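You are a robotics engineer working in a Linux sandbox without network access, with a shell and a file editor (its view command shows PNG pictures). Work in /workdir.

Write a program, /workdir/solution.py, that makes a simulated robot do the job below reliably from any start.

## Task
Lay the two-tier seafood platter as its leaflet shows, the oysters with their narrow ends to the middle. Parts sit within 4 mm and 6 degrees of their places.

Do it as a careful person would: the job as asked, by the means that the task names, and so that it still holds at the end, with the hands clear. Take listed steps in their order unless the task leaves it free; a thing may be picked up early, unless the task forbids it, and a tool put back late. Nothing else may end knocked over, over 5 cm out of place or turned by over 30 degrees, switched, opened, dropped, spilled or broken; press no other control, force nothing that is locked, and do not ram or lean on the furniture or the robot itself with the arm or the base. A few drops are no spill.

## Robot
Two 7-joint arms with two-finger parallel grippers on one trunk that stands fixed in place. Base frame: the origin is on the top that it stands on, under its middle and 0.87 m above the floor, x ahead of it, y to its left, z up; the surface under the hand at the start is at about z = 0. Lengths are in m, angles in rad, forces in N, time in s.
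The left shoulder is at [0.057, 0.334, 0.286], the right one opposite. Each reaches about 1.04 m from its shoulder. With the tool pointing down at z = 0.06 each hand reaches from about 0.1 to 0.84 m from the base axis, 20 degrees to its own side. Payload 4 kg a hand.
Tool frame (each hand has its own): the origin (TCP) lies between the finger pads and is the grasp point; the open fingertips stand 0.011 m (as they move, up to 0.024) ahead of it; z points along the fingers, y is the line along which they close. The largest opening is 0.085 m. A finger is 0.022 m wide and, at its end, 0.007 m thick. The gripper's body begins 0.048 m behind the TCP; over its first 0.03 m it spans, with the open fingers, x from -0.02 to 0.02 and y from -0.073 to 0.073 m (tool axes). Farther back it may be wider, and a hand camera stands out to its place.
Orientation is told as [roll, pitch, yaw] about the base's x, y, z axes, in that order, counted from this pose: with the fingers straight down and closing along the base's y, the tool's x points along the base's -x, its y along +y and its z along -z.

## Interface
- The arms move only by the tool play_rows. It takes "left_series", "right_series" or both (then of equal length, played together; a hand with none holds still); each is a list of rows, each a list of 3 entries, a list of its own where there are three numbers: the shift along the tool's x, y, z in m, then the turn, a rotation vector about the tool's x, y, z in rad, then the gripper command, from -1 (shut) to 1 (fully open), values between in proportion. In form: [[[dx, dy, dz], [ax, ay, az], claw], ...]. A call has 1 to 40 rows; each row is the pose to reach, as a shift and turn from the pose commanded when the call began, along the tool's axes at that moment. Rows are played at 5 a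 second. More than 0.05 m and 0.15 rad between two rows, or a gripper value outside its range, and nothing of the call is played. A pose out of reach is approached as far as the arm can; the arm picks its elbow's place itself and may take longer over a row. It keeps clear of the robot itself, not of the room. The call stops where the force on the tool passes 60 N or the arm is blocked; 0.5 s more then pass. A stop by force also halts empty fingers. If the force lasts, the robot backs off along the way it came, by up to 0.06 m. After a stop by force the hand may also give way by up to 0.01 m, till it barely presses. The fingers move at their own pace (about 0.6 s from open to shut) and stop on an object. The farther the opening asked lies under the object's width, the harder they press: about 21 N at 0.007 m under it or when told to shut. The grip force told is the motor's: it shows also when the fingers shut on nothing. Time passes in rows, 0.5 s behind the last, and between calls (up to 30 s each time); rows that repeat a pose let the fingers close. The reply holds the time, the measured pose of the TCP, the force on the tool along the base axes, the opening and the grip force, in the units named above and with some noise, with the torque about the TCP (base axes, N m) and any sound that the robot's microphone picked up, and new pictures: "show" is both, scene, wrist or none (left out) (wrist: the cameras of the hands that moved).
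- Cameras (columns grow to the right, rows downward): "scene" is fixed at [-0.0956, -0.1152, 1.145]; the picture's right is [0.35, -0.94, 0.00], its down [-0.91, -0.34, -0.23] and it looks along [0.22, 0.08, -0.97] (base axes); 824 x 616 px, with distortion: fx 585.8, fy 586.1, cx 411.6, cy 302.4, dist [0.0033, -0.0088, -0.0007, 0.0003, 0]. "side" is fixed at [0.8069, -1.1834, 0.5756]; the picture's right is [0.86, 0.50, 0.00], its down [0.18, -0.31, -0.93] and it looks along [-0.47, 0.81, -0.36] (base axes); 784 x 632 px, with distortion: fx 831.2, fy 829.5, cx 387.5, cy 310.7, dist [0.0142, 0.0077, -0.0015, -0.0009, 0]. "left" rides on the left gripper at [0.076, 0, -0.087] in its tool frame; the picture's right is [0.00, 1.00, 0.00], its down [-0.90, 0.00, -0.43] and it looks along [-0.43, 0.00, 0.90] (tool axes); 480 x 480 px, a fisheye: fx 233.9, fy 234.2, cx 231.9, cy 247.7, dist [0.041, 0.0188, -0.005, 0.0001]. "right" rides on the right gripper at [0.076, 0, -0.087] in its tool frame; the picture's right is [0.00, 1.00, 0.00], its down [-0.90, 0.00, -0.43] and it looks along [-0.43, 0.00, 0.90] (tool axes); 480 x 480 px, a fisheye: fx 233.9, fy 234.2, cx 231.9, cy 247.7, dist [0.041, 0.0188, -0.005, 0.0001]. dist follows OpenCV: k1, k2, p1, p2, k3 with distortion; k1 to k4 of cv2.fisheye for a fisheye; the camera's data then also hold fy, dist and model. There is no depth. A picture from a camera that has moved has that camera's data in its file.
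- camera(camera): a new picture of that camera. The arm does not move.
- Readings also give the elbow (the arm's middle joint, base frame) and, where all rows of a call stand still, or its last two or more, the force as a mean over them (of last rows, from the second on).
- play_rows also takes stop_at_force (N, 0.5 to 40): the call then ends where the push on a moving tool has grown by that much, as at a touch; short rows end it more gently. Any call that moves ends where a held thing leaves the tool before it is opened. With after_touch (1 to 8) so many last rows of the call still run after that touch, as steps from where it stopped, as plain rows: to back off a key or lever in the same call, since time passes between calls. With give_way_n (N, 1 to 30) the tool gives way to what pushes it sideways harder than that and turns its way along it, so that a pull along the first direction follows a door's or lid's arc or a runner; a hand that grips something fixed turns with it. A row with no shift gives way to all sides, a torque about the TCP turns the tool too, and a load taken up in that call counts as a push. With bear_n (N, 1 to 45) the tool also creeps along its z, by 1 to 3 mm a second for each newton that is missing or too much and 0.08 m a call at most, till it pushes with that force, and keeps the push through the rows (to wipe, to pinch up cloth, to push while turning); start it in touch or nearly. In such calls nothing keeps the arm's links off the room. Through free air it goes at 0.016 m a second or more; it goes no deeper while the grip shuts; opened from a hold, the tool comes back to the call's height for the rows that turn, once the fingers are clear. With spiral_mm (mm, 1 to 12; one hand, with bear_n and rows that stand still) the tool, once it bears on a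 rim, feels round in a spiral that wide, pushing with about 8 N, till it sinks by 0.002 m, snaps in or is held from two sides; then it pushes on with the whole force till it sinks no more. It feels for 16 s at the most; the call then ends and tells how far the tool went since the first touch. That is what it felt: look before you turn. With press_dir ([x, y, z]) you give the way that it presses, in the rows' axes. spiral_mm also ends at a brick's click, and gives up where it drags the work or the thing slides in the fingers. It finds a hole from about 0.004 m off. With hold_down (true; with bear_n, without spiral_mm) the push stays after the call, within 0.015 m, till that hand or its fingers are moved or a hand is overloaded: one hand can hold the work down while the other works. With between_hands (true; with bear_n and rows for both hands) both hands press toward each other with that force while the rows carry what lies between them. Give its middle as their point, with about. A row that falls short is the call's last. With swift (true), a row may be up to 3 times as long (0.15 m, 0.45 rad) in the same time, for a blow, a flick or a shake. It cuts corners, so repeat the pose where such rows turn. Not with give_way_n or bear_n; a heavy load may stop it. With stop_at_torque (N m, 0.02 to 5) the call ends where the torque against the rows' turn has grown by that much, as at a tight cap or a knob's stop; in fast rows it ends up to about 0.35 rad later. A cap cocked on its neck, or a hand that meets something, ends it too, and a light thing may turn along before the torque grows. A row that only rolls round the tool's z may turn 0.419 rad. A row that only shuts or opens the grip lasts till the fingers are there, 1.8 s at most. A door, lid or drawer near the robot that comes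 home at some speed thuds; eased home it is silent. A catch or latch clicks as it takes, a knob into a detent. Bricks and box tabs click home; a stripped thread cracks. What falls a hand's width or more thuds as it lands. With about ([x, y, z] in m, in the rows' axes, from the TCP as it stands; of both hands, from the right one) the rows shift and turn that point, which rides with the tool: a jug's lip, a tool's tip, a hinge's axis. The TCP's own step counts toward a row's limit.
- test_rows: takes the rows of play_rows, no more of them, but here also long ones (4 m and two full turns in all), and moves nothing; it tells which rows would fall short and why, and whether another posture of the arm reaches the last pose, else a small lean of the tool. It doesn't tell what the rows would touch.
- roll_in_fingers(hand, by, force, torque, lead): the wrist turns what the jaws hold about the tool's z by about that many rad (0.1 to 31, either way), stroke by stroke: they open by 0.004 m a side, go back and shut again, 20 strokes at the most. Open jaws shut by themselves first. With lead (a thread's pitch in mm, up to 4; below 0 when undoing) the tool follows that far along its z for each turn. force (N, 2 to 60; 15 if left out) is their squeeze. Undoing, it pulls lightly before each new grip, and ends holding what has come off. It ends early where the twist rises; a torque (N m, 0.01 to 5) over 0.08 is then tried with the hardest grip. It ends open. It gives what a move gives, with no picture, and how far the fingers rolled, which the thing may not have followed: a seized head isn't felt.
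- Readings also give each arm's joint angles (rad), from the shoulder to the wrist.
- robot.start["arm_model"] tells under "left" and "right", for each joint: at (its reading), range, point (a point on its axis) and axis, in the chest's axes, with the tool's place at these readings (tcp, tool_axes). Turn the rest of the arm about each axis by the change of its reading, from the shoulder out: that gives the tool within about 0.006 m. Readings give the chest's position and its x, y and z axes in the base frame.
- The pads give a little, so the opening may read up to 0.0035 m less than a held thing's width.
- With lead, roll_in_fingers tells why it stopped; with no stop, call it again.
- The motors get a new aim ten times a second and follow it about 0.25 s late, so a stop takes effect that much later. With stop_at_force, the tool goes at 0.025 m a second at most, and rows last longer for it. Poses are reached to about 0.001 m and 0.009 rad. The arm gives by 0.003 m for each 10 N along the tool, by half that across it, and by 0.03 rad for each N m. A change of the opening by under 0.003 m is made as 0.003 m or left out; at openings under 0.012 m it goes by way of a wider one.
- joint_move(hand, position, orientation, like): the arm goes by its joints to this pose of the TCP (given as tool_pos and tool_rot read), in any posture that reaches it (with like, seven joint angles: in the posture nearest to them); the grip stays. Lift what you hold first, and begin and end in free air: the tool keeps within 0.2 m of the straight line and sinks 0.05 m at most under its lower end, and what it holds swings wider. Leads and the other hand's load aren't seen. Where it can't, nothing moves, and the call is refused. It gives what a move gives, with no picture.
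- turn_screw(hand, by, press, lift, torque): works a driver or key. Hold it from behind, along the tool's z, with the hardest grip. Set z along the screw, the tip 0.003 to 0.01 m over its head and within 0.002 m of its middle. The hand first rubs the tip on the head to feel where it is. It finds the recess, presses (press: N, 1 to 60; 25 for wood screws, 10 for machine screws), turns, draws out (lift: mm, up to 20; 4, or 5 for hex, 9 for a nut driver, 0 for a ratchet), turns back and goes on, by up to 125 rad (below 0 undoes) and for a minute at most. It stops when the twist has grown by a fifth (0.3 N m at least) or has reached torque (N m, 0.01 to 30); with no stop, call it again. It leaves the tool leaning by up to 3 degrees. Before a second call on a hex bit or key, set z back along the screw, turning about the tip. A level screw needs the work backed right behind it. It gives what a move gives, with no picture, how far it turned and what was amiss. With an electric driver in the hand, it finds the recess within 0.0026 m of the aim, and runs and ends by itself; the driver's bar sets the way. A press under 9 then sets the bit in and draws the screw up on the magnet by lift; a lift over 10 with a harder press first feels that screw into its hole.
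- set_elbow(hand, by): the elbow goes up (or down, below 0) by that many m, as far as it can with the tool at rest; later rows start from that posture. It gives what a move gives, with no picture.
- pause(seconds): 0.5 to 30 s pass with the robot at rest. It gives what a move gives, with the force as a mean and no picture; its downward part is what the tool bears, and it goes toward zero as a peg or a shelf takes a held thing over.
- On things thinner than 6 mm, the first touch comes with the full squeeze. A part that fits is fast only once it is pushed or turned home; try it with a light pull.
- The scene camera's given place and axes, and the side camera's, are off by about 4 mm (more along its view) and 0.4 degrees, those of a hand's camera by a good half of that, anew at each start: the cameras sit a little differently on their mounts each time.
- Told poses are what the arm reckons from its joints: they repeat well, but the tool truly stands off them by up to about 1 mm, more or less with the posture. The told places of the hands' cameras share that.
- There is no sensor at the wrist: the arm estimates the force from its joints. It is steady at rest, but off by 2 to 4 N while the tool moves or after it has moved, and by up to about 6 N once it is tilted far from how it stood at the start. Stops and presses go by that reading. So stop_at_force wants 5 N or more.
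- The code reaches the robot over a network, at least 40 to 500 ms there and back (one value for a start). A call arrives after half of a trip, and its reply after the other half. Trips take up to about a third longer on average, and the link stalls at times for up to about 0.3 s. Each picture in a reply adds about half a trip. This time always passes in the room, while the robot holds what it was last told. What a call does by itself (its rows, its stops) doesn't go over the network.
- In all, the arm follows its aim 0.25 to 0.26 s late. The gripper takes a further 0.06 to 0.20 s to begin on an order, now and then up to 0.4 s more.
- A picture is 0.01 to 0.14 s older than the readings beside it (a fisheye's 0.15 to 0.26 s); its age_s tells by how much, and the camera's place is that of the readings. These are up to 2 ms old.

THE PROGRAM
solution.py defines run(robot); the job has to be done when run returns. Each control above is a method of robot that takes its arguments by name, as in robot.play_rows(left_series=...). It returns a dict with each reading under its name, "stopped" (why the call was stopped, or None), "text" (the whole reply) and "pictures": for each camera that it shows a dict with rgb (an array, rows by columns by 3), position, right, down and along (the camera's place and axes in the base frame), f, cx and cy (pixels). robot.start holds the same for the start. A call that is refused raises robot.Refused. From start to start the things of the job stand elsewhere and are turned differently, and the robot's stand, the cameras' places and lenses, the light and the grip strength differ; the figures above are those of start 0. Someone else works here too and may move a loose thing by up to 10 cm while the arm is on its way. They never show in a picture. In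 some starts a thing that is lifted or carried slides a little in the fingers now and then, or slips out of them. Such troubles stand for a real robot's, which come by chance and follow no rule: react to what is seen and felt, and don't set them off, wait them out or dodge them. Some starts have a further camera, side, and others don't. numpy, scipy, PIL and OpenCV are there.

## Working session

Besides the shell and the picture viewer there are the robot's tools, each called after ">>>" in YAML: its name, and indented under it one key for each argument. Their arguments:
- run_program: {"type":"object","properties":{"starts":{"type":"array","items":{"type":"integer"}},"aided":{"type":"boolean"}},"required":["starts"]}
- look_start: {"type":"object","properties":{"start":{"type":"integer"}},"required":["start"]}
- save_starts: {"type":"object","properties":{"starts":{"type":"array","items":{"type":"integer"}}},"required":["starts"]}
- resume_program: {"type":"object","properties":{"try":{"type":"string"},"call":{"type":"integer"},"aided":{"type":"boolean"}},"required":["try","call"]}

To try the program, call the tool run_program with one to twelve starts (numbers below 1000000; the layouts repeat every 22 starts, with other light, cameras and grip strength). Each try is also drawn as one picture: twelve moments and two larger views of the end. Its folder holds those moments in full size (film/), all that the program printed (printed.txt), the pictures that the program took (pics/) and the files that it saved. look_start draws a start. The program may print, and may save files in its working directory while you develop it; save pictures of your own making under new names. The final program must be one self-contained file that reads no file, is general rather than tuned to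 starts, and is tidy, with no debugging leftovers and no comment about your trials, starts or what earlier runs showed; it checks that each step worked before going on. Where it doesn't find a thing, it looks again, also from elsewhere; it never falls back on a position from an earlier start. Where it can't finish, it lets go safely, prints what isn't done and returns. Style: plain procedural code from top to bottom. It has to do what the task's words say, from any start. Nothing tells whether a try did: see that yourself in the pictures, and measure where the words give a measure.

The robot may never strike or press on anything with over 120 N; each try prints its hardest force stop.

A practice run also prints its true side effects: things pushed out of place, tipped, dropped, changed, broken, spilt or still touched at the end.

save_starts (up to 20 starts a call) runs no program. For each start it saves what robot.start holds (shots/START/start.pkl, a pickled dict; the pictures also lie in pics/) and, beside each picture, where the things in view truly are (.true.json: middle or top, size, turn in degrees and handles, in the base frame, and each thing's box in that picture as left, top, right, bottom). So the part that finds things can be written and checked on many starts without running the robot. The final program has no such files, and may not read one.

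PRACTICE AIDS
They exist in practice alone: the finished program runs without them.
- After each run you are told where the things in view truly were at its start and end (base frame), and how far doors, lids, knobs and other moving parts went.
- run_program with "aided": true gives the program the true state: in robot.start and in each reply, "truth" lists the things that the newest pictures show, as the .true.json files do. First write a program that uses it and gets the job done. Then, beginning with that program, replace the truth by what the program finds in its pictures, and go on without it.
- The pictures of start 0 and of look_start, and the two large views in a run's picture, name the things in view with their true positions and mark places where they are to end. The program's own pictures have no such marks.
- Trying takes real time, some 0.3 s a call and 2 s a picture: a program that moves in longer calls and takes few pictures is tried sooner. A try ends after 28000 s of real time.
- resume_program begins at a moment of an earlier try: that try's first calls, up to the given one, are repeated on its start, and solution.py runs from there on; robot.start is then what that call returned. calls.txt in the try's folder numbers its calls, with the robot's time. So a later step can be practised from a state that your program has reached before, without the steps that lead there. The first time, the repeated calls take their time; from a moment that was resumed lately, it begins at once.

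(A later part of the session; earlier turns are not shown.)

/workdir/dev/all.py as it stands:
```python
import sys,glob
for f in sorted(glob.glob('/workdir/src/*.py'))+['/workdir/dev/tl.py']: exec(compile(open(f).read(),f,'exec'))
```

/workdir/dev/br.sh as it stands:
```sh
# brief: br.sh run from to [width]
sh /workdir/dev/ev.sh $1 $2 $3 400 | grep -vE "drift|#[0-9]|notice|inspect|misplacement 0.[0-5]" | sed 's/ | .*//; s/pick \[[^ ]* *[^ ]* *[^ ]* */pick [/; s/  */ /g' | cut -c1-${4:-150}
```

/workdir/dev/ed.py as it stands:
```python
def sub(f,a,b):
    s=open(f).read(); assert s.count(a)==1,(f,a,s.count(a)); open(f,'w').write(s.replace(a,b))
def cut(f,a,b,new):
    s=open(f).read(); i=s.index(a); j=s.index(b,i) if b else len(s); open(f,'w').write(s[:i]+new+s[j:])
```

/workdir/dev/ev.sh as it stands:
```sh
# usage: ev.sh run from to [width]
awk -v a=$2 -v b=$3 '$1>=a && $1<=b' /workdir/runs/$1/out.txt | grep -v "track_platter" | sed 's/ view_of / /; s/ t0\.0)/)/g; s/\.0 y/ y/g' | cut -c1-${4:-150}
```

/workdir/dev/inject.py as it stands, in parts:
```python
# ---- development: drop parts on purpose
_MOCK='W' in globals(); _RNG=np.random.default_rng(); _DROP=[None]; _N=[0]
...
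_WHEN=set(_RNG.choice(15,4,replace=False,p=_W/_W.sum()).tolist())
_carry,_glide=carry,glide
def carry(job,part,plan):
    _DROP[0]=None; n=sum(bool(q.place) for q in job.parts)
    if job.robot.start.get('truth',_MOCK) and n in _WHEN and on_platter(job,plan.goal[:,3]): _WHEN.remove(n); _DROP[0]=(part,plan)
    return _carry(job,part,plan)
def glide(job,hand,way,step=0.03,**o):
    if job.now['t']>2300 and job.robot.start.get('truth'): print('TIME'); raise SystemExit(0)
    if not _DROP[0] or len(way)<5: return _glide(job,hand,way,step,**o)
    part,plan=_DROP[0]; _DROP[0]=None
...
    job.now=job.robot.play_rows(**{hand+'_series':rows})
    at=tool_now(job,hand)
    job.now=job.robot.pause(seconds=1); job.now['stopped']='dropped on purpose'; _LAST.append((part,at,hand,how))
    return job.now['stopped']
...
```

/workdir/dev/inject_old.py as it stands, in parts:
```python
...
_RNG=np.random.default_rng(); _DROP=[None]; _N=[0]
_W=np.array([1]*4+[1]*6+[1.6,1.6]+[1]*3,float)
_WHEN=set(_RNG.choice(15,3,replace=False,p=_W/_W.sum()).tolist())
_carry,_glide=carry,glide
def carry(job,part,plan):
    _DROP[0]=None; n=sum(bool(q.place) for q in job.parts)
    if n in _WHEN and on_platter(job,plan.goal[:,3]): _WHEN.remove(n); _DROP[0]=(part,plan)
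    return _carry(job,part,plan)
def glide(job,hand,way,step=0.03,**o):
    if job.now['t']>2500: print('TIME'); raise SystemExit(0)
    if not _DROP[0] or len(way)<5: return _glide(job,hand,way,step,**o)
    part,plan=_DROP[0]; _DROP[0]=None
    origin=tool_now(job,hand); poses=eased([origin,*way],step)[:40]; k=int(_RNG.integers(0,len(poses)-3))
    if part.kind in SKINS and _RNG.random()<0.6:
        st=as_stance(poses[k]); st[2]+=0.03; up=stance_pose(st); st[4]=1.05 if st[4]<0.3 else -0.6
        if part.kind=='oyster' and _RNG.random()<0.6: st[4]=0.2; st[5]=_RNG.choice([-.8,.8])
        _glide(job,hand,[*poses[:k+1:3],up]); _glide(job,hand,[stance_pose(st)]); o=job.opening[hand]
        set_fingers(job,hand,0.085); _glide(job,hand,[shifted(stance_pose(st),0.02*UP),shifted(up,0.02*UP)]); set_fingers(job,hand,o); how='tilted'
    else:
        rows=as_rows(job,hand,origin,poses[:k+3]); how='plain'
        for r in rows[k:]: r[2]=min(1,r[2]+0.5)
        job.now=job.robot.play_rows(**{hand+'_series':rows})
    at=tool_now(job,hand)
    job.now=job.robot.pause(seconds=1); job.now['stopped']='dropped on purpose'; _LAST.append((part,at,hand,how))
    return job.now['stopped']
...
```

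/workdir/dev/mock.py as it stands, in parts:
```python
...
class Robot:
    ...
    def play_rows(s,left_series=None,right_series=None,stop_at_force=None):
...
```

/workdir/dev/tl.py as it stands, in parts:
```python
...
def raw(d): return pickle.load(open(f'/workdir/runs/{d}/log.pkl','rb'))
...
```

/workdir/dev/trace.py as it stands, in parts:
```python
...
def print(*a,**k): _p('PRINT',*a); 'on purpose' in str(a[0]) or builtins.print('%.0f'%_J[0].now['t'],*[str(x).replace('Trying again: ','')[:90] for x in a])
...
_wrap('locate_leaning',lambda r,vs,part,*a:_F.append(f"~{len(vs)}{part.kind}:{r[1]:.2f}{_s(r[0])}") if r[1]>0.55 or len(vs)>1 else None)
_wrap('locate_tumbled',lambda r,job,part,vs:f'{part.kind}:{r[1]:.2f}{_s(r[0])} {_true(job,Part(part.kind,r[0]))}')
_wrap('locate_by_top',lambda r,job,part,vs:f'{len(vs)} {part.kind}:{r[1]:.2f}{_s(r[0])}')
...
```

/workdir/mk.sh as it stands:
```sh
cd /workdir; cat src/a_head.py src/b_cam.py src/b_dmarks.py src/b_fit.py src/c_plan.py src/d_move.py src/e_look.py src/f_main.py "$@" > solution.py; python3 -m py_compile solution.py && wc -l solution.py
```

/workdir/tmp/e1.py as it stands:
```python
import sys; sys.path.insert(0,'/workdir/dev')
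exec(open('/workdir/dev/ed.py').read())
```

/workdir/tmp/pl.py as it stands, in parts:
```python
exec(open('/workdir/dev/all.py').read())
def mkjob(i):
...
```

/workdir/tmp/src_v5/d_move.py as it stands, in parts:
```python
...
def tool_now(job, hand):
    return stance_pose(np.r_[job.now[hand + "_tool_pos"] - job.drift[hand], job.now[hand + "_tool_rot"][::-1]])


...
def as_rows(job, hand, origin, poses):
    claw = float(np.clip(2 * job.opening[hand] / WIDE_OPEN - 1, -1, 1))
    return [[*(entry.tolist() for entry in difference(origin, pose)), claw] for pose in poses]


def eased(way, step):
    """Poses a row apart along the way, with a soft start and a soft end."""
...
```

```bash
cd /workdir; rm -rf tmp/src_v5; cp -r src tmp/src_v5; cp dev/inject.py dev/inject_old.py; python3 - <<'E'
exec(open('/workdir/dev/ed.py').read())
f='/workdir/dev/inject.py'
sub(f,"_W=np.array([1]*4+[1]*6+[1.6,1.6]+[1]*3,float)","_W=np.array([0.5]*4+[1.5]*6+[2.2,1.5]+[1]*3,float)")
sub(f,"choice(15,3,","choice(15,4,")
sub(f,"if n in _WHEN and","if job.robot.start.get('truth',_MOCK) and n in _WHEN and")
sub(f,"_RNG=np","_MOCK='W' in globals(); _RNG=np")
sub(f,"if job.now['t']>2500:","if job.now['t']>2300 and job.robot.start.get('truth'):")
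cut(f,"    origin=tool_now(job,hand); poses","    at=tool_now",'''    origin=tool_now(job,hand); poses=eased([origin,*way],step)[:40]; k=min(int(_RNG.integers(2,7)),len(poses)-3)
    rows=as_rows(job,hand,origin,poses[:k+3]); how='k%d'%k
    for r in rows[k:]: r[2]=min(1,r[2]+0.35)
    job.now=job.robot.play_rows(**{hand+'_series':rows})
''')
E
sed -i 's/^def print(\*a,\*\*k): _p(.PRINT.,\*a); .on purpose. in str(a\[0\])/&/' dev/trace.py; sh mk.sh dev/trace.py dev/inject.py; export OMP_NUM_THREADS=1; TRACE="trace inject" timeout 550 python3 dev/mock.py 0 0 3
```

```text
1758 solution.py
274 DROP k4 oyster z0.09 None
537 DROP k6 oyster z0.09 None
688 DROP k3 stand z0.16 None
773 DROP k4 dish z0.17 None
952 The platter is laid.
952 == start 3 worst 0.00 calls 517 pics 158 t 952 cpu 41
```

>>> run_program:
  starts: [110,111,112,113,114,115,116,117,118,119,120,121]
  aided: true

```text
start 110: the program ran to its end; ended at 1356 s after 511 calls; force stops 0; side effects: none; picture: runs/016_start110/film.png
truly, at the start (base frame, m): ice platter middle [0.358, 0.047, 0.017], turned -92.0 degrees; ring stand middle [0.262, -0.195, 0.05], turned -85.0 degrees; ice dish middle [0.437, -0.224, 0.017], turned -92.0 degrees; sauce pot middle [0.396, -0.358, 0.016], turned 111.0 degrees; oyster middle [0.224, 0.446, 0.014], turned 0.0 degrees; oyster middle [0.224, 0.374, 0.014], turned 5.0 degrees; oyster middle [0.224, 0.302, 0.014], turned -5.0 degrees; lemon half middle [0.171, -0.345, 0.014], turned 131.0 degrees; sauce pot middle [0.279, -0.349, 0.016], turned 179.0 degrees; oyster middle [0.328, 0.446, 0.014], turned 0.0 degrees; oyster middle [0.328, 0.374, 0.014], turned 5.0 degrees; oyster middle [0.328, 0.302, 0.014], turned -5.0 degrees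; lemon half middle [0.148, -0.445, 0.014], turned 84.0 degrees; sea urchin middle [0.421, 0.446, 0.018], turned -90.0 degrees; sea urchin middle [0.421, 0.374, 0.018], turned -90.0 degrees; sea urchin middle [0.421, 0.302, 0.018], turned -90.0 degrees
truly, at the end (base frame, m): ice platter middle [0.358, 0.047, 0.017], turned -92.0 degrees; ring stand middle [0.157, -0.24, 0.05], turned -86.0 degrees; ice dish middle [0.437, -0.224, 0.017], turned -92.0 degrees; sauce pot middle [0.363, 0.158, 0.032], turned 108.0 degrees; oyster middle [0.25, 0.016, 0.026], turned -164.0 degrees; oyster middle [0.421, -0.048, 0.026], turned -56.0 degrees; oyster middle [0.464, 0.008, 0.026], turned -20.0 degrees; lemon half middle [0.427, 0.135, 0.03], turned 144.0 degrees; sauce pot middle [0.355, -0.064, 0.032], turned 176.0 degrees; oyster middle [0.296, 0.139, 0.026], turned 125.0 degrees; oyster middle [0.466, 0.078, 0.026], turned 16.0 degrees; oyster middle [0.253, 0.085, 0.026], turned 160.0 degrees; lemon half middle [0.289, -0.042, 0.03], turned -153.0 degrees; sea urchin middle [0.421, 0.446, 0.018], turned -90.0 degrees; sea urchin middle [0.421, 0.377, 0.018], turned -90.0 degrees; sea urchin middle [0.421, 0.301, 0.018], turned -89.0 degrees
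200 DROP k4 lemon z0.08 went 58 r513 z0.014 tilt 0
657 DROP k4 oyster z0.09 went 70 r296 z0.024 tilt 30
866 DROP k2 oyster z0.08 went 79 r447 z0.01 tilt 0
994 DROP k4 stand z0.16 went 256 r350 z0.05 tilt 180
1040 the stand is not where it was
1271 the stand cannot be reached
1279 the stand cannot be reached
1287 the stand cannot be reached
1295 the stand cannot be reached
1303 the stand cannot be reached
1311 the stand cannot be reached
1320 the stand cannot be reached
1329 the stand cannot be reached
1338 the stand cannot be reached
1346 the stand cannot be reached
1356 Stopping: the stand cannot be reached
1356 Not laid: stand, dish, urchin, urchin, urchin

start 111: the program ran to its end; ended at 1488 s after 613 calls; force stops 0; side effects: none; picture: runs/016_start111/film.png
truly, at the start (base frame, m): ice platter middle [0.378, 0.067, 0.017], turned -90.0 degrees; ring stand middle [0.13, -0.089, 0.05], turned -152.0 degrees; ice dish middle [0.529, -0.307, 0.017], turned -83.0 degrees; sauce pot middle [0.494, -0.172, 0.016], turned 96.0 degrees; oyster middle [0.334, 0.468, 0.014], turned 1.0 degrees; oyster middle [0.336, 0.396, 0.014], turned 6.0 degrees; oyster middle [0.338, 0.324, 0.014], turned -4.0 degrees; lemon half middle [0.284, -0.294, 0.014], turned -58.0 degrees; sauce pot middle [0.293, -0.186, 0.016], turned 36.0 degrees; oyster middle [0.438, 0.47, 0.014], turned 1.0 degrees; oyster middle [0.44, 0.399, 0.014], turned 6.0 degrees; oyster middle [0.442, 0.326, 0.014], turned -4.0 degrees; lemon half middle [0.102, -0.213, 0.014], turned -50.0 degrees; sea urchin middle [0.531, 0.473, 0.018], turned -89.0 degrees; sea urchin middle [0.533, 0.401, 0.018], turned -89.0 degrees; sea urchin middle [0.534, 0.329, 0.018], turned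 -89.0 degrees
truly, at the end (base frame, m): ice platter middle [0.378, 0.067, 0.017], turned -90.0 degrees; ring stand middle [0.378, 0.066, 0.066], turned 180.0 degrees; ice dish middle [0.378, 0.066, 0.123], turned -84.0 degrees; sauce pot middle [0.377, 0.179, 0.032], turned 73.0 degrees; oyster middle [0.27, 0.033, 0.026], turned -163.0 degrees; oyster middle [0.443, -0.025, 0.026], turned -55.0 degrees; oyster middle [0.484, 0.031, 0.026], turned -19.0 degrees; lemon half middle [0.443, 0.157, 0.03], turned -30.0 degrees; sauce pot middle [0.378, -0.045, 0.032], turned 35.0 degrees; oyster middle [0.312, 0.158, 0.026], turned 126.0 degrees; oyster middle [0.271, 0.103, 0.026], turned 161.0 degrees; oyster middle [0.484, 0.1, 0.026], turned 18.0 degrees; lemon half middle [0.311, -0.023, 0.03], turned -111.0 degrees; sea urchin middle [0.399, 0.102, 0.138], turned -92.0 degrees; sea urchin middle [0.398, 0.03, 0.138], turned -92.0 degrees; sea urchin middle [0.336, 0.066, 0.138], turned -19.0 degrees
300 things round the lemon have moved
677 DROP k4 oyster z0.09 went 38 r301 z0.014 tilt 0
852 DROP k6 oyster z0.09 went 25 r205 z0.015 tilt 19
1037 DROP k2 oyster z0.08 went 35 r322 z0.014 tilt 0
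1150 DROP k6 oyster z0.09 went 58 r302 z0.014 tilt 0
1488 The platter is laid.

start 112: the program ran to its end; ended at 1730 s after 604 calls; force stops 0; side effects: none; picture: runs/016_start112/film.png
truly, at the start (base frame, m): ice platter middle [0.383, -0.049, 0.017], turned -90.0 degrees; ring stand middle [0.273, -0.347, 0.05], turned -87.0 degrees; ice dish middle [0.457, -0.31, 0.017], turned -94.0 degrees; sauce pot middle [0.161, -0.327, 0.016], turned 5.0 degrees; oyster middle [0.244, 0.395, 0.014], turned -18.0 degrees; oyster middle [0.222, 0.326, 0.014], turned -13.0 degrees; oyster middle [0.201, 0.258, 0.014], turned -23.0 degrees; lemon half middle [0.165, -0.544, 0.014], turned 84.0 degrees; sauce pot middle [0.227, -0.462, 0.016], turned 5.0 degrees; oyster middle [0.343, 0.364, 0.014], turned -18.0 degrees; oyster middle [0.321, 0.295, 0.014], turned -13.0 degrees; oyster middle [0.3, 0.226, 0.014], turned -23.0 degrees; lemon half middle [0.384, -0.45, 0.014], turned 24.0 degrees; sea urchin middle [0.431, 0.336, 0.018], turned -108.0 degrees; sea urchin middle [0.41, 0.267, 0.018], turned -108.0 degrees; sea urchin middle [0.388, 0.199, 0.018], turned -108.0 degrees
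truly, at the end (base frame, m): ice platter middle [0.383, -0.049, 0.017], turned -90.0 degrees; ring stand middle [0.383, -0.049, 0.066], turned -91.0 degrees; ice dish middle [0.382, -0.048, 0.123], turned -97.0 degrees; sauce pot middle [0.384, 0.063, 0.032], turned 109.0 degrees; oyster middle [0.49, -0.084, 0.026], turned -20.0 degrees; oyster middle [0.276, -0.082, 0.026], turned -162.0 degrees; oyster middle [0.278, -0.013, 0.026], turned 162.0 degrees; lemon half middle [0.45, 0.041, 0.03], turned -171.0 degrees; sauce pot middle [0.382, -0.161, 0.032], turned 5.0 degrees; oyster middle [0.318, 0.042, 0.026], turned 126.0 degrees; oyster middle [0.491, -0.015, 0.026], turned 17.0 degrees; oyster middle [0.45, -0.14, 0.026], turned -53.0 degrees; lemon half middle [0.317, -0.139, 0.03], turned 24.0 degrees; sea urchin middle [0.403, -0.085, 0.138], turned -19.0 degrees; sea urchin middle [0.404, -0.013, 0.138], turned -90.0 degrees; sea urchin middle [0.341, -0.049, 0.138], turned -164.0 degrees
690 DROP k6 oyster z0.10 went 68 r323 z0.031 tilt 14
1009 DROP k4 stand z0.15 went 111 r439 z0.044 tilt 80
1280 DROP k3 dish z0.17 went 123 r209 z0.027 tilt 14
1572 DROP k4 urchin z0.08 went 84 r311 z0.018 tilt 0
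1729 The platter is laid.

start 113: the program ran to its end; ended at 2305 s after 849 calls; force stops 0; side effects: none; picture: runs/016_start113/film.png
truly, at the start (base frame, m): ice platter middle [0.323, -0.158, 0.017], turned -89.0 degrees; ring stand middle [0.275, -0.4, 0.05], turned -90.0 degrees; ice dish middle [0.467, -0.441, 0.017], turned -96.0 degrees; sauce pot middle [0.178, -0.581, 0.016], turned 80.0 degrees; oyster middle [0.233, 0.224, 0.014], turned 2.0 degrees; oyster middle [0.235, 0.152, 0.014], turned 7.0 degrees; oyster middle [0.237, 0.08, 0.014], turned -3.0 degrees; lemon half middle [0.106, -0.442, 0.014], turned -19.0 degrees; sauce pot middle [0.283, -0.55, 0.016], turned 111.0 degrees; oyster middle [0.336, 0.227, 0.014], turned 2.0 degrees; oyster middle [0.339, 0.155, 0.014], turned 7.0 degrees; oyster middle [0.341, 0.083, 0.014], turned -3.0 degrees; lemon half middle [0.4, -0.584, 0.014], turned -123.0 degrees; sea urchin middle [0.429, 0.23, 0.018], turned -88.0 degrees; sea urchin middle [0.431, 0.158, 0.018], turned -88.0 degrees; sea urchin middle [0.433, 0.086, 0.018], turned -88.0 degrees
truly, at the end (base frame, m): ice platter middle [0.323, -0.158, 0.017], turned -89.0 degrees; ring stand middle [0.254, -0.393, 0.05], turned -105.0 degrees; ice dish middle [0.467, -0.441, 0.017], turned -96.0 degrees; sauce pot middle [0.325, -0.27, 0.032], turned 81.0 degrees; oyster middle [0.43, -0.121, 0.026], turned 19.0 degrees; oyster middle [0.215, -0.126, 0.026], turned 163.0 degrees; oyster middle [0.43, -0.19, 0.026], turned -16.0 degrees; lemon half middle [0.386, -0.066, 0.03], turned 86.0 degrees; sauce pot middle [0.32, -0.047, 0.032], turned -101.0 degrees; oyster middle [0.254, -0.068, 0.026],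 turned 126.0 degrees; oyster middle [0.39, -0.248, 0.026], turned -53.0 degrees; oyster middle [0.217, -0.194, 0.026], turned -161.0 degrees; lemon half middle [0.26, -0.251, 0.03], turned -107.0 degrees; sea urchin middle [0.429, 0.23, 0.018], turned -88.0 degrees; sea urchin middle [0.431, 0.158, 0.018], turned -89.0 degrees; sea urchin middle [0.433, 0.086, 0.018], turned -88.0 degrees
242 DROP k6 pot z0.15 went 124 r318 z0.023 tilt 88
300 the pot is no longer there
405 the pot is no longer there
484 the pot is no longer there
534 the pot is not where it was
643 the pot is not where it was
731 the pot is not where it was
827 the pot is not where it was
924 the pot is not where it was
1062 the pot is not where it was
1169 the pot is not where it was
1264 the pot is not where it was
1936 DROP k5 oyster z0.09 went 78 r293 z0.019 tilt 31
2070 DROP k5 oyster z0.09 went 77 r157 z0.043 tilt 17
2305 TIME
2305 TIME

start 114: the program ran to its end; ended at 1334 s after 500 calls; force stops 0; side effects: none; picture: runs/016_start114/film.png
truly, at the start (base frame, m): ice platter middle [0.391, 0.052, 0.017], turned -88.0 degrees; ring stand middle [0.153, -0.198, 0.05], turned -100.0 degrees; ice dish middle [0.434, -0.254, 0.017], turned 79.0 degrees; sauce pot middle [0.155, -0.314, 0.016], turned -128.0 degrees; oyster middle [0.314, 0.43, 0.014], turned -2.0 degrees; oyster middle [0.312, 0.358, 0.014], turned 3.0 degrees; oyster middle [0.31, 0.286, 0.014], turned -7.0 degrees; lemon half middle [0.235, -0.302, 0.014], turned 82.0 degrees; sauce pot middle [0.339, -0.407, 0.016], turned 55.0 degrees; oyster middle [0.418, 0.427, 0.014], turned -2.0 degrees; oyster middle [0.416, 0.355, 0.014], turned 3.0 degrees; oyster middle [0.414, 0.283, 0.014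], turned -7.0 degrees; lemon half middle [0.236, -0.374, 0.014], turned -96.0 degrees; sea urchin middle [0.51, 0.424, 0.018], turned -92.0 degrees; sea urchin middle [0.508, 0.352, 0.018], turned -92.0 degrees; sea urchin middle [0.506, 0.28, 0.018], turned -92.0 degrees
truly, at the end (base frame, m): ice platter middle [0.391, 0.052, 0.017], turned -88.0 degrees; ring stand middle [0.391, 0.052, 0.066], turned -89.0 degrees; ice dish middle [0.392, 0.052, 0.123], turned 78.0 degrees; sauce pot middle [0.394, -0.059, 0.032], turned -176.0 degrees; oyster middle [0.284, 0.085, 0.026], turned 164.0 degrees; oyster middle [0.499, 0.021, 0.026], turned -16.0 degrees; oyster middle [0.323, 0.141, 0.026], turned 128.0 degrees; lemon half middle [0.454, 0.145, 0.03], turned 99.0 degrees; sauce pot middle [0.387, 0.164, 0.032], turned 56.0 degrees; oyster middle [0.285, 0.014, 0.026], turned -160.0 degrees; oyster middle [0.46, -0.036, 0.026], turned -52.0 degrees; oyster middle [0.498, 0.091, 0.026], turned 20.0 degrees; lemon half middle [0.329, -0.04, 0.03], turned -94.0 degrees; sea urchin middle [0.413, 0.017, 0.138], turned -88.0 degrees; sea urchin middle [0.349, 0.05, 0.138], turned -160.0 degrees; sea urchin middle [0.411, 0.09, 0.138], turned -88.0 degrees
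399 DROP k3 oyster z0.09 went 58 r217 z0.014 tilt 0
547 DROP k2 oyster z0.09 went 63 r191 z0.019 tilt 3
667 stopped in row 7 (left hand): the held thing left the tool; the commanded pose is now the 
1076 DROP k6 dish z0.17 went 174 r211 z0.027 tilt 14
1334 The platter is laid.

start 115: the program ran to its end; ended at 1740 s after 573 calls; force stops 0; side effects: none; picture: runs/016_start115/film.png
truly, at the start (base frame, m): ice platter middle [0.336, 0.058, 0.017], turned -92.0 degrees; ring stand middle [0.092, -0.106, 0.05], turned 4.0 degrees; ice dish middle [0.492, -0.259, 0.017], turned -91.0 degrees; sauce pot middle [0.412, -0.387, 0.016], turned -139.0 degrees; oyster middle [0.257, 0.478, 0.014], turned -12.0 degrees; oyster middle [0.243, 0.408, 0.014], turned -7.0 degrees; oyster middle [0.228, 0.337, 0.014], turned -17.0 degrees; lemon half middle [0.03, -0.225, 0.014], turned 89.0 degrees; sauce pot middle [0.279, -0.243, 0.016], turned -155.0 degrees; oyster middle [0.359, 0.457, 0.014], turned -12.0 degrees; oyster middle [0.344, 0.386, 0.014], turned -7.0 degrees; oyster middle [0.33, 0.316, 0.014], turned -17.0 degrees; lemon half middle [0.182, -0.318, 0.014], turned -35.0 degrees; sea urchin middle [0.45, 0.438, 0.018], turned -102.0 degrees; sea urchin middle [0.435, 0.367, 0.018], turned -102.0 degrees; sea urchin middle [0.42, 0.297, 0.018], turned -102.0 degrees
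truly, at the end (base frame, m): ice platter middle [0.336, 0.058, 0.017], turned -92.0 degrees; ring stand middle [0.336, 0.058, 0.066], turned -2.0 degrees; ice dish middle [0.335, 0.059, 0.123], turned -94.0 degrees; sauce pot middle [0.34, 0.17, 0.032], turned -141.0 degrees; oyster middle [0.441, 0.019, 0.026], turned -21.0 degrees; oyster middle [0.274, 0.151, 0.026], turned 124.0 degrees; oyster middle [0.398, -0.035, 0.026], turned -57.0 degrees; lemon half middle [0.405, 0.146, 0.03], turned 177.0 degrees; sauce pot middle [0.331, -0.055, 0.032], turned 173.0 degrees; oyster middle [0.444, 0.088, 0.026], turned 16.0 degrees; oyster middle [0.227, 0.027, 0.026], turned -164.0 degrees; oyster middle [0.23, 0.097, 0.026], turned 160.0 degrees; lemon half middle [0.267, -0.031, 0.03], turned -83.0 degrees; sea urchin middle [0.355, 0.021, 0.138], turned -92.0 degrees; sea urchin middle [0.293, 0.06, 0.138], turned -166.0 degrees; sea urchin middle [0.359, 0.094, 0.138], turned -93.0 degrees
398 DROP k3 oyster z0.10 went 38 r265 z0.014 tilt 0
469 things round the oyster have moved
648 DROP k2 oyster z0.10 went 36 r307 z0.014 tilt 0
955 DROP k6 oyster z0.09 went 38 r198 z0.015 tilt 30
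1180 DROP k5 oyster z0.09 went 68 r322 z0.041 tilt 0
1740 The platter is laid.

start 116: the program ran to its end; ended at 2316 s after 636 calls; force stops 0; side effects: none; picture: runs/016_start116/film.png
truly, at the start (base frame, m): ice platter middle [0.368, 0.044, 0.017], turned -89.0 degrees; ring stand middle [0.267, -0.246, 0.05], turned -100.0 degrees; ice dish middle [0.462, -0.238, 0.017], turned -90.0 degrees; sauce pot middle [0.116, -0.151, 0.016], turned 80.0 degrees; oyster middle [0.27, 0.431, 0.014], turned -4.0 degrees; oyster middle [0.265, 0.36, 0.014], turned 1.0 degrees; oyster middle [0.26, 0.288, 0.014], turned -9.0 degrees; lemon half middle [0.12, 0.009, 0.014], turned -124.0 degrees; sauce pot middle [0.512, -0.393, 0.016], turned -47.0 degrees; oyster middle [0.374, 0.424, 0.014], turned -4.0 degrees; oyster middle [0.369, 0.352, 0.014], turned 1.0 degrees; oyster middle [0.364, 0.281, 0.014], turned -9.0 degrees; lemon half middle [0.183, -0.376, 0.014], turned -6.0 degrees; sea urchin middle [0.466, 0.418, 0.018], turned -94.0 degrees; sea urchin middle [0.461, 0.346, 0.018], turned -94.0 degrees; sea urchin middle [0.456, 0.274, 0.018], turned -94.0 degrees
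truly, at the end (base frame, m): ice platter middle [0.368, 0.044, 0.017], turned -89.0 degrees; ring stand middle [0.267, -0.246, 0.05], turned -100.0 degrees; ice dish middle [0.462, -0.238, 0.017], turned -90.0 degrees; sauce pot middle [0.365, 0.157, 0.032], turned 82.0 degrees; oyster middle [0.261, 0.006, 0.026], turned -161.0 degrees; oyster middle [0.435, -0.046, 0.026], turned -53.0 degrees; oyster middle [0.26, 0.077, 0.026], turned 161.0 degrees; lemon half middle [0.431, 0.136, 0.03], turned 145.0 degrees; sauce pot middle [0.37, -0.068, 0.032], turned -45.0 degrees; oyster middle [0.374, 0.424, 0.014], turned -4.0 degrees; oyster middle [0.369, 0.352, 0.014], turned 1.0 degrees; oyster middle [0.424, 0.207, 0.02], turned -20.0 degrees; lemon half middle [0.306, -0.048, 0.03], turned -47.0 degrees; sea urchin middle [0.466, 0.418, 0.018], turned -94.0 degrees; sea urchin middle [0.461, 0.346, 0.018], turned -94.0 degrees; sea urchin middle [0.456, 0.274, 0.018], turned -94.0 degrees
261 DROP k2 lemon z0.10 went 64 r221 z0.014 tilt 0
335 things round the lemon have moved
525 DROP k4 oyster z0.10 went 67 r186 z0.015 tilt 33
804 stopped in row 8 (left hand): the held thing left the tool; the commanded pose is now the 
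1174 DROP k5 oyster z0.09 went 82 r172 z0.02 tilt 78
1228 the oyster is not where it was
2316 TIME

start 117: the program ran to its end; ended at 1657 s after 590 calls; force stops 0; side effects: none; picture: runs/016_start117/film.png
truly, at the start (base frame, m): ice platter middle [0.39, 0.039, 0.017], turned -89.0 degrees; ring stand middle [0.164, -0.239, 0.05], turned -85.0 degrees; ice dish middle [0.476, -0.263, 0.017], turned -91.0 degrees; sauce pot middle [0.47, -0.399, 0.016], turned 92.0 degrees; oyster middle [0.197, 0.446, 0.014], turned 10.0 degrees; oyster middle [0.209, 0.375, 0.014], turned 15.0 degrees; oyster middle [0.222, 0.304, 0.014], turned 5.0 degrees; lemon half middle [0.16, -0.065, 0.014], turned -76.0 degrees; sauce pot middle [0.266, -0.368, 0.016], turned 9.0 degrees; oyster middle [0.299, 0.463, 0.014], turned 10.0 degrees; oyster middle [0.312, 0.393, 0.014], turned 15.0 degrees; oyster middle [0.324, 0.322, 0.014], turned 5.0 degrees; lemon half middle [0.337, -0.171, 0.014], turned 16.0 degrees; sea urchin middle [0.391, 0.479, 0.018], turned -80.0 degrees; sea urchin middle [0.403, 0.408, 0.018], turned -80.0 degrees; sea urchin middle [0.415, 0.337, 0.018], turned -80.0 degrees
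truly, at the end (base frame, m): ice platter middle [0.39, 0.039, 0.017], turned -89.0 degrees; ring stand middle [0.389, 0.039, 0.066], turned -179.0 degrees; ice dish middle [0.39, 0.039, 0.123], turned -92.0 degrees; sauce pot middle [0.387, 0.151, 0.032], turned 93.0 degrees; oyster middle [0.283, 0.003, 0.026], turned -161.0 degrees; oyster middle [0.496, 0.075, 0.026], turned 19.0 degrees; oyster middle [0.458, -0.05, 0.026], turned -53.0 degrees; lemon half middle [0.326, -0.053, 0.03], turned -60.0 degrees; sauce pot middle [0.392, -0.073, 0.032], turned -4.0 degrees; oyster middle [0.322, 0.13, 0.026], turned 127.0 degrees; oyster middle [0.497, 0.006, 0.026], turned -17.0 degrees; oyster middle [0.282, 0.072, 0.026], turned 163.0 degrees; lemon half middle [0.454, 0.132, 0.03], turned 17.0 degrees; sea urchin middle [0.411, 0.003, 0.138], turned 53.0 degrees; sea urchin middle [0.348, 0.038, 0.138], turned -18.0 degrees; sea urchin middle [0.41, 0.076, 0.138], turned -89.0 degrees
418 DROP k4 oyster z0.10 went 48 r226 z0.01 tilt 0
652 the grip on the oyster is not good
754 DROP k3 oyster z0.09 went 63 r134 z0.033 tilt 40
1076 DROP k5 stand z0.16 went 54 r219 z0.044 tilt 80
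1506 DROP k5 urchin z0.08 went 84 r345 z0.018 tilt 0
1657 The platter is laid.

start 118: the program ran to its end; ended at 2302 s after 671 calls; force stops 0; side effects: none; picture: runs/016_start118/film.png
truly, at the start (base frame, m): ice platter middle [0.337, 0.054, 0.017], turned -93.0 degrees; ring stand middle [0.275, -0.2, 0.05], turned -90.0 degrees; ice dish middle [0.443, -0.253, 0.017], turned -109.0 degrees; sauce pot middle [0.559, -0.399, 0.016], turned -79.0 degrees; oyster middle [0.297, 0.432, 0.014], turned 1.0 degrees; oyster middle [0.299, 0.36, 0.014], turned 6.0 degrees; oyster middle [0.3, 0.288, 0.014], turned -4.0 degrees; lemon half middle [0.339, -0.443, 0.014], turned -35.0 degrees; sauce pot middle [0.061, -0.167, 0.016], turned -129.0 degrees; oyster middle [0.401, 0.434, 0.014], turned 1.0 degrees; oyster middle [0.403, 0.362, 0.014], turned 6.0 degrees; oyster middle [0.404, 0.29, 0.014], turned -4.0 degrees; lemon half middle [0.177, -0.365, 0.014], turned -150.0 degrees; sea urchin middle [0.493, 0.436, 0.018], turned -89.0 degrees; sea urchin middle [0.495, 0.364, 0.018], turned -89.0 degrees; sea urchin middle [0.497, 0.292, 0.018], turned -89.0 degrees
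truly, at the end (base frame, m): ice platter middle [0.337, 0.054, 0.017], turned -93.0 degrees; ring stand middle [0.275, -0.2, 0.05], turned -90.0 degrees; ice dish middle [0.443, -0.253, 0.017], turned -109.0 degrees; sauce pot middle [0.559, -0.399, 0.016], turned -79.0 degrees; oyster middle [0.297, 0.432, 0.014], turned 1.0 degrees; oyster middle [0.299, 0.36, 0.014], turned 6.0 degrees; oyster middle [0.3, 0.288, 0.014], turned -4.0 degrees; lemon half middle [0.339, -0.443, 0.014], turned -35.0 degrees; sauce pot middle [-0.009, -0.068, 0.023], turned 160.0 degrees; oyster middle [0.401, 0.434, 0.014], turned 1.0 degrees; oyster middle [0.403, 0.362, 0.014], turned 6.0 degrees; oyster middle [0.404, 0.29, 0.014], turned -4.0 degrees; lemon half middle [0.265, -0.032, 0.03], turned 176.0 degrees; sea urchin middle [0.493, 0.436, 0.018], turned -89.0 degrees; sea urchin middle [0.495, 0.364, 0.018], turned -89.0 degrees; sea urchin middle [0.497, 0.292, 0.018], turned -89.0 degrees
204 DROP k6 pot z0.15 went 222 r365 z0.023 tilt 88
325 the grip on the pot is not good
388 the pot is not where it was
474 the pot is not where it was
1706 the pot is not where it was
2102 things round the pot have moved
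2193 things round the lemon have moved
2281 the grip on the pot is not good
2302 TIME

start 119: the program ran to its end; ended at 1719 s after 659 calls; force stops 0; side effects: none; picture: runs/016_start119/film.png
truly, at the start (base frame, m): ice platter middle [0.377, -0.143, 0.017], turned -89.0 degrees; ring stand middle [0.171, -0.461, 0.05], turned -148.0 degrees; ice dish middle [0.435, -0.43, 0.017], turned -90.0 degrees; sauce pot middle [0.291, -0.368, 0.016], turned 69.0 degrees; oyster middle [0.235, 0.268, 0.014], turned -7.0 degrees; oyster middle [0.227, 0.197, 0.014], turned -2.0 degrees; oyster middle [0.218, 0.125, 0.014], turned -12.0 degrees; lemon half middle [0.363, -0.602, 0.014], turned 178.0 degrees; sauce pot middle [0.293, -0.508, 0.016], turned 12.0 degrees; oyster middle [0.338, 0.256, 0.014], turned -7.0 degrees; oyster middle [0.33, 0.185, 0.014], turned -2.0 degrees; oyster middle [0.322, 0.113, 0.014], turned -12.0 degrees; lemon half middle [0.438, -0.558, 0.014], turned 152.0 degrees; sea urchin middle [0.43, 0.246, 0.018], turned -97.0 degrees; sea urchin middle [0.422, 0.174, 0.018], turned -97.0 degrees; sea urchin middle [0.414, 0.103, 0.018], turned -97.0 degrees
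truly, at the end (base frame, m): ice platter middle [0.377, -0.143, 0.017], turned -89.0 degrees; ring stand middle [0.377, -0.143, 0.066], turned 1.0 degrees; ice dish middle [0.377, -0.143, 0.123], turned -96.0 degrees; sauce pot middle [0.379, -0.254, 0.032], turned 41.0 degrees; oyster middle [0.269, -0.11, 0.026], turned 163.0 degrees; oyster middle [0.483, -0.106, 0.026], turned 19.0 degrees; oyster middle [0.483, -0.176, 0.026], turned -17.0 degrees; lemon half middle [0.314, -0.235, 0.03], turned 179.0 degrees; sauce pot middle [0.374, -0.031, 0.032], turned -2.0 degrees; oyster middle [0.269, -0.18, 0.026], turned -161.0 degrees; oyster middle [0.31, -0.054, 0.026], turned 127.0 degrees; oyster middle [0.444, -0.233, 0.026], turned -53.0 degrees; lemon half middle [0.44, -0.052, 0.03], turned 153.0 degrees; sea urchin middle [0.396, -0.107, 0.138], turned -90.0 degrees; sea urchin middle [0.336, -0.143, 0.138], turned 126.0 degrees; sea urchin middle [0.398, -0.178, 0.138], turned -89.0 degrees
352 DROP k6 oyster z0.08 went 28 r417 z0.014 tilt 0
611 DROP k2 oyster z0.08 went 46 r379 z0.014 tilt 0
840 DROP k2 stand z0.16 went 146 r464 z0.044 tilt 80
1084 the dish is no longer there
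1092 the platter has been moved
1096 the platter has been moved
1348 DROP k3 urchin z0.10 went 125 r329 z0.018 tilt 180
1719 The platter is laid.

start 120: the program ran to its end; ended at 1290 s after 503 calls; force stops 0; side effects: none; picture: runs/016_start120/film.png
truly, at the start (base frame, m): ice platter middle [0.37, 0.05, 0.017], turned -90.0 degrees; ring stand middle [0.107, -0.208, 0.05], turned -169.0 degrees; ice dish middle [0.524, -0.314, 0.017], turned 68.0 degrees; sauce pot middle [0.311, -0.275, 0.016], turned 59.0 degrees; oyster middle [0.243, 0.441, 0.014], turned 13.0 degrees; oyster middle [0.26, 0.371, 0.014], turned 18.0 degrees; oyster middle [0.276, 0.3, 0.014], turned 8.0 degrees; lemon half middle [0.332, -0.176, 0.014], turned -72.0 degrees; sauce pot middle [0.463, -0.156, 0.016], turned -16.0 degrees; oyster middle [0.344, 0.465, 0.014], turned 13.0 degrees; oyster middle [0.361, 0.395, 0.014], turned 18.0 degrees; oyster middle [0.378, 0.325, 0.014], turned 8.0 degrees; lemon half middle [0.23, -0.31, 0.014], turned -65.0 degrees; sea urchin middle [0.434, 0.486, 0.018], turned -77.0 degrees; sea urchin middle [0.451, 0.416, 0.018], turned -77.0 degrees; sea urchin middle [0.468, 0.346, 0.018], turned -77.0 degrees
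truly, at the end (base frame, m): ice platter middle [0.37, 0.05, 0.017], turned -90.0 degrees; ring stand middle [0.369, 0.05, 0.066], turned 180.0 degrees; ice dish middle [0.371, 0.05, 0.123], turned 86.0 degrees; sauce pot middle [0.371, 0.162, 0.032], turned 73.0 degrees; oyster middle [0.436, -0.041, 0.026], turned -54.0 degrees; oyster middle [0.477, 0.016, 0.026], turned -18.0 degrees; oyster middle [0.263, 0.085, 0.026], turned 162.0 degrees; lemon half middle [0.435, 0.141, 0.03], turned -57.0 degrees; sauce pot middle [0.37, -0.061, 0.032], turned 11.0 degrees; oyster middle [0.477, 0.085, 0.026], turned 18.0 degrees; oyster middle [0.264, 0.016, 0.026], turned -161.0 degrees; oyster middle [0.303, 0.141, 0.026], turned 126.0 degrees; lemon half middle [0.304, -0.04, 0.03], turned -125.0 degrees; sea urchin middle [0.329, 0.05, 0.138], turned -90.0 degrees; sea urchin middle [0.391, 0.087, 0.138], turned -91.0 degrees; sea urchin middle [0.392, 0.014, 0.138], turned -89.0 degrees
253 things round the pot have moved
437 DROP k6 oyster z0.10 went 48 r346 z0.014 tilt 0
590 DROP k5 oyster z0.09 went 24 r213 z0.015 tilt 14
717 DROP k4 oyster z0.09 went 106 r314 z0.019 tilt 24
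870 DROP k3 oyster z0.09 went 59 r228 z0.01 tilt 0
1290 The platter is laid.

start 121: the program ran to its end; ended at 1409 s after 494 calls; force stops 0; side effects: none; picture: runs/016_start121/film.png
truly, at the start (base frame, m): ice platter middle [0.354, 0.017, 0.017], turned -90.0 degrees; ring stand middle [0.378, -0.211, 0.05], turned -90.0 degrees; ice dish middle [0.59, -0.287, 0.017], turned 19.0 degrees; sauce pot middle [0.251, -0.247, 0.016], turned -171.0 degrees; oyster middle [0.261, 0.416, 0.014], turned 2.0 degrees; oyster middle [0.263, 0.344, 0.014], turned 7.0 degrees; oyster middle [0.265, 0.272, 0.014], turned -3.0 degrees; lemon half middle [0.157, -0.393, 0.014], turned -71.0 degrees; sauce pot middle [0.28, -0.447, 0.016], turned -136.0 degrees; oyster middle [0.365, 0.419, 0.014], turned 2.0 degrees; oyster middle [0.367, 0.347, 0.014], turned 7.0 degrees; oyster middle [0.369, 0.275, 0.014], turned -3.0 degrees; lemon half middle [0.465, -0.455, 0.014], turned -178.0 degrees; sea urchin middle [0.457, 0.422, 0.018], turned -88.0 degrees; sea urchin middle [0.46, 0.35, 0.018], turned -88.0 degrees; sea urchin middle [0.462, 0.278, 0.018], turned -88.0 degrees
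truly, at the end (base frame, m): ice platter middle [0.354, 0.017, 0.017], turned -90.0 degrees; ring stand middle [0.354, 0.016, 0.066], turned -90.0 degrees; ice dish middle [0.353, 0.017, 0.123], turned 14.0 degrees; sauce pot middle [0.353, 0.128, 0.032], turned -126.0 degrees; oyster middle [0.246, -0.018, 0.026], turned -162.0 degrees; oyster middle [0.46, -0.019, 0.026], turned -18.0 degrees; oyster middle [0.247, 0.051, 0.026], turned 162.0 degrees; lemon half middle [0.285, -0.074, 0.03], turned -101.0 degrees; sauce pot middle [0.353, -0.095, 0.032], turned -136.0 degrees; oyster middle [0.419, -0.075, 0.026], turned -54.0 degrees; oyster middle [0.461, 0.051, 0.026], turned 18.0 degrees; oyster middle [0.287, 0.108, 0.026], turned 126.0 degrees; lemon half middle [0.418, 0.106, 0.03], turned -118.0 degrees; sea urchin middle [0.374, -0.019, 0.138], turned -18.0 degrees; sea urchin middle [0.374, 0.052, 0.138], turned -92.0 degrees; sea urchin middle [0.311, 0.016, 0.138], turned -91.0 degrees
161 the lemon is not in its place yet
666 DROP k2 oyster z0.09 went 69 r246 z0.014 tilt 0
825 DROP k2 oyster z0.09 went 23 r234 z0.017 tilt 13
1038 DROP k4 dish z0.12 went 42 r307 z0.017 tilt 0
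1288 DROP k5 urchin z0.08 went 67 r298 z0.018 tilt 0
1409 The platter is laid.
```

```bash
cd /workdir; sh mk.sh; sh dev/ev.sh 016_start119 1055 1130 230 | grep -v "look drift"; echo; sh dev/br.sh 016_start121 120 200 200
```

```text
1663 solution.py
1062.5 #123 left inspect
1062.5 spot_platter 0.76 [-0.007 -0.049] 0.00
1062.5 inspect *pot:0.90(379.1,-253.6,16 y1.2) *pot:0.78(374.2,-30.2,16 y1.2) *oyster:0.52(270.1,-110.0,16 y161.6) *oyster:0.70(482.5,-106.1,16 y19.0) *oyster:0.66(483.2,-175.1,16 y-16.3) *oyster:0.44(310.6,-54.3,16 y127.5) *oyste
1071.1 approach dish (435.5,-429.5,0 y0.0) right pick [ 0.455 -0.503  0.043 -2.88   0.     0.   ] place [ 0.398 -0.216  0.149 -2.858  0.     0.   ] cost 0.4 w4 gt0
1073.2 #124 right take_hold
1073.2 notice *dish:0.81(435.4,-428.7,0 y0.0) dish:0.81(435.3,-428.7,0 y0.0)
1080.4 #125 right take_hold
1080.4 notice *dish:0.06(431.0,-423.2,0 y0.0)
1083.5 PRINT Trying again: the dish is no longer there
1092.0 #126 right inspect
1092.0 spot_platter 0.74 [0.097 0.201] 89.99
1092.0 spot_platter 0.74 [0.097 0.201] 89.99
1092.0 PRINT Trying again: the platter has been moved
1095.8 #127 right inspect
1095.8 spot_platter 0.75 [-0.066 -0.098] 89.56
1095.8 spot_platter 0.75 [-0.066 -0.098] 89.56
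1095.8 PRINT Trying again: the platter has been moved
1100.0 #128 right inspect
1100.0 spot_platter 0.75 [-0.042 -0.028] -0.00
1108.4 #129 left inspect
1108.4 spot_platter 0.76 [ 0.012 -0.033] 0.69
1108.4 inspect *pot:0.91(379.0,-253.4,16 y0.8) *pot:0.77(374.2,-30.6,16 y0.8) *oyster:0.51(270.5,-109.7,16 y162.6) *oyster:0.70(482.5,-105.9,16 y19.0) *oyster:0.66(483.1,-175.1,16 y-17.0) *oyster:0.44(310.8,-54.3,16 y126.6) *oyste
1115.4 #130 right examine
1120.5 #131 right examine

 134.5 take_hold lemon 42.5 0.0474 11.1 TRUE d[1. 0. 0.] y-71.0 t0
 143.3 pose_in_hand shift [-0.1 -0.2 -0.1] turn [-0. 0. -0.] score [0.734]
 155.1 lower -0.7 [0.5, 0.1, -0.1]
 155.1 set_down *lemon:0.73(286.0,-73.8,113 y-29.3 t0.5) *lemon:0.65(287.8,-75.2,16 y0.1)
 160.8 move_part *lemon:0.96(285.4,-74.6,16 y-29.7)
 160.8 PRINT Trying again: the lemon is not in its place yet
 169.8 spot_platter 1.00 [-0.017 0.05 ] -0.05
 192.5 locate_by_top 3 lemon:0.82(285.4,-74.6,16 y-31.3)
 192.5 examine True lemon (285.4,-74.6,16 y-31.3) TRUE d[ 0. -1. 0.] y-101.0 t0
 192.5 misplacement 0.60 ('lemon', 234, 0.112) (285.4,-74.6,16 y-31.3)
 192.5 misplacement 0.60 ('lemon', 234, 0.112) (285.4,-74.6,16 y-31.3)
```

```bash
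cd /workdir; sh dev/br.sh 016_start113 240 1560 130 | grep -vE "spot_platter|examine False|PRINT" | cut -c1-125| awk '!(/locate_tumbled pot:0\.[0-3]/)' | head -50; echo; sh dev/br.sh 016_start116 1170 2400 130 | grep -E "locate_tumbled" | head -12
```

```text
 282.7 locate_by_top 3 pot:0.81(350.7,-443.7,11.4 y-12.4 t26.8)
 282.7 examine True pot (350.7,-443.7,11.4 y-12.4 t26.8) TRUE d[11. 26. 2.] y-27.0 t88
 287.5 approach pot (350.7,-443.7,11.4 y-12.4 t26.8) right pick [0.042 -1.768 0.607 0.034] place [ 0.322 -0.046 0.051 0.021 0
 344.7 locate_by_top 2 pot:0.93(351.0,-442.6,8 y-17.7 t44.3)
 344.7 locate_tumbled TRACEBUG TypeError('<lambda>() takes 4 positional arguments but 5 were given')
 344.7 examine True pot (351.0,-442.6,8 y-17.7 t44.3) TRUE d[ 9. 23. -4.] y-27.0 t88
 383.0 locate_by_top 3 stand:0.95(252.9,-392.3,0 y-15.7)
 383.0 examine True stand (252.9,-392.3,0 y-15.7) TRUE d[-1. 1. 0.] y-105.0 t0
 391.7 approach pot (351.0,-442.6,8 y-17.7 t44.3) right pick [0.041 -1.91 0.785 -0. ] place [ 0.272 -0.524 0.044 -1.91 0.013 
 448.8 locate_by_top 2 pot:0.92(353.6,-441.6,12.4 y-6.6 t46.5)
 448.8 locate_tumbled TRACEBUG TypeError('<lambda>() takes 4 positional arguments but 5 were given')
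 448.8 examine True pot (353.6,-441.6,12.4 y-6.6 t46.5) TRUE d[10. 24. 0.] y-27.0 t88
 471.3 approach pot (353.6,-441.6,12.4 y-6.6 t46.5) right pick [0.044 -2.056 0.785 -0. ] place [ 0.315 -0.554 0.044 -2.056 -0
 533.5 locate_tumbled TRACEBUG TypeError('<lambda>() takes 4 positional arguments but 5 were given')
 643.2 locate_tumbled TRACEBUG TypeError('<lambda>() takes 4 positional arguments but 5 were given')
 730.7 locate_tumbled TRACEBUG TypeError('<lambda>() takes 4 positional arguments but 5 were given')
 826.8 locate_tumbled TRACEBUG TypeError('<lambda>() takes 4 positional arguments but 5 were given')
 923.5 locate_tumbled TRACEBUG TypeError('<lambda>() takes 4 positional arguments but 5 were given')
1062.5 locate_tumbled TRACEBUG TypeError('<lambda>() takes 4 positional arguments but 5 were given')
1169.2 locate_tumbled TRACEBUG TypeError('<lambda>() takes 4 positional arguments but 5 were given')
1264.3 locate_tumbled TRACEBUG TypeError('<lambda>() takes 4 positional arguments but 5 were given')
1426.0 locate_tumbled TRACEBUG TypeError('<lambda>() takes 4 positional arguments but 5 were given')
1498.8 locate_tumbled TRACEBUG TypeError('<lambda>() takes 4 positional arguments but 5 were given')
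1547.3 locate_tumbled TRACEBUG TypeError('<lambda>() takes 4 positional arguments but 5 were given')

1228.1 locate_tumbled TRACEBUG TypeError('<lambda>() takes 4 positional arguments but 5 were given')
1414.8 locate_tumbled TRACEBUG TypeError('<lambda>() takes 4 positional arguments but 5 were given')
1477.2 locate_tumbled TRACEBUG TypeError('<lambda>() takes 4 positional arguments but 5 were given')
1534.3 locate_tumbled TRACEBUG TypeError('<lambda>() takes 4 positional arguments but 5 were given')
1606.3 locate_tumbled TRACEBUG TypeError('<lambda>() takes 4 positional arguments but 5 were given')
1695.6 locate_tumbled TRACEBUG TypeError('<lambda>() takes 4 positional arguments but 5 were given')
1772.7 locate_tumbled TRACEBUG TypeError('<lambda>() takes 4 positional arguments but 5 were given')
1865.5 locate_tumbled TRACEBUG TypeError('<lambda>() takes 4 positional arguments but 5 were given')
1933.8 locate_tumbled TRACEBUG TypeError('<lambda>() takes 4 positional arguments but 5 were given')
2135.3 locate_tumbled TRACEBUG TypeError('<lambda>() takes 4 positional arguments but 5 were given')
2214.1 locate_tumbled TRACEBUG TypeError('<lambda>() takes 4 positional arguments but 5 were given')
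2287.6 locate_tumbled TRACEBUG TypeError('<lambda>() takes 4 positional arguments but 5 were given')
```

```bash
cd /workdir; sed -i "s/_wrap('locate_tumbled',lambda r,job,part,vs:/_wrap('locate_tumbled',lambda r,job,part,*vs:/" dev/trace.py; cat runs/01[456]*/out.txt | grep spot_platter | awk '$3>0.68' | sed 's/[][]/ /g' | awk '$1>90{a=$6<0?-$6:$6; d=sqrt($4*$4+$5*$5); n++; if(a>0.5||d>0.8) printf "%s/%.1f/%s ",$3,d,$6} END{print "\nof",n}'; sh dev/br.sh 016_start119 1110 1200 150 | grep dish; python3 - <<'E'
exec(open('/workdir/dev/all.py').read())
for d,a,b in (('016_start113',240,1600),('016_start118',200,2400)):
    last=None
    for n,p in enumerate(raw(d)):
        if a<p['read']['t']<b:
            for t in p['truth'] or []:
                if 'pot' in t['name'] and t['tilt']>5 and (last is None or np.linalg.norm(np.subtract(t['centre'],last))>0.0025): last=t['centre']; print(d[-3:],n,p['read']['t'],p['tag'],t['centre'],t['tilt'],t['yaw'])
E
```

```text
0.74/0.2/89.99 0.74/0.2/89.99 0.75/0.1/89.56 0.75/0.1/89.56 0.76/0.0/0.69 
of 210
1131.6 locate_by_top 3 dish:0.82(355.7,-477.0,0 y-4.7)
1131.6 examine True dish (355.7,-477.0,0 y-4.7) TRUE d[-0. 1. -0.] y-86.0 t0
1143.2 approach dish (355.7,-477.0,0 y-4.7) right pick [0.043 -1.391 0. 0. ] place [ 0.431 -0.467 0.043 -1.391 0. 0. ] cost 0.0 w4 gt0
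1158.6 take_hold dish 0.0 0.0037 28.3 TRUE d[-0. 0. -0.] y-88.0 t0
1174.1 move_part *dish:0.68(355.7,-476.6,0 y-6.3)
1174.1 make_room dish
1194.9 locate_by_top 3 dish:0.75(356.7,-473.4,0 y-7.0)
1194.9 examine True dish (356.7,-473.4,0 y-7.0) TRUE d[ 1. 4. -0.] y-88.0 t0
113 30 242.4 move_part [0.338, -0.476, 0.023] 88 -27.0
118 24 204.2 move_part [-0.006, -0.069, 0.023] 88 159.0
118 27 216.0 examine [-0.009, -0.068, 0.023] 88 160.0
```

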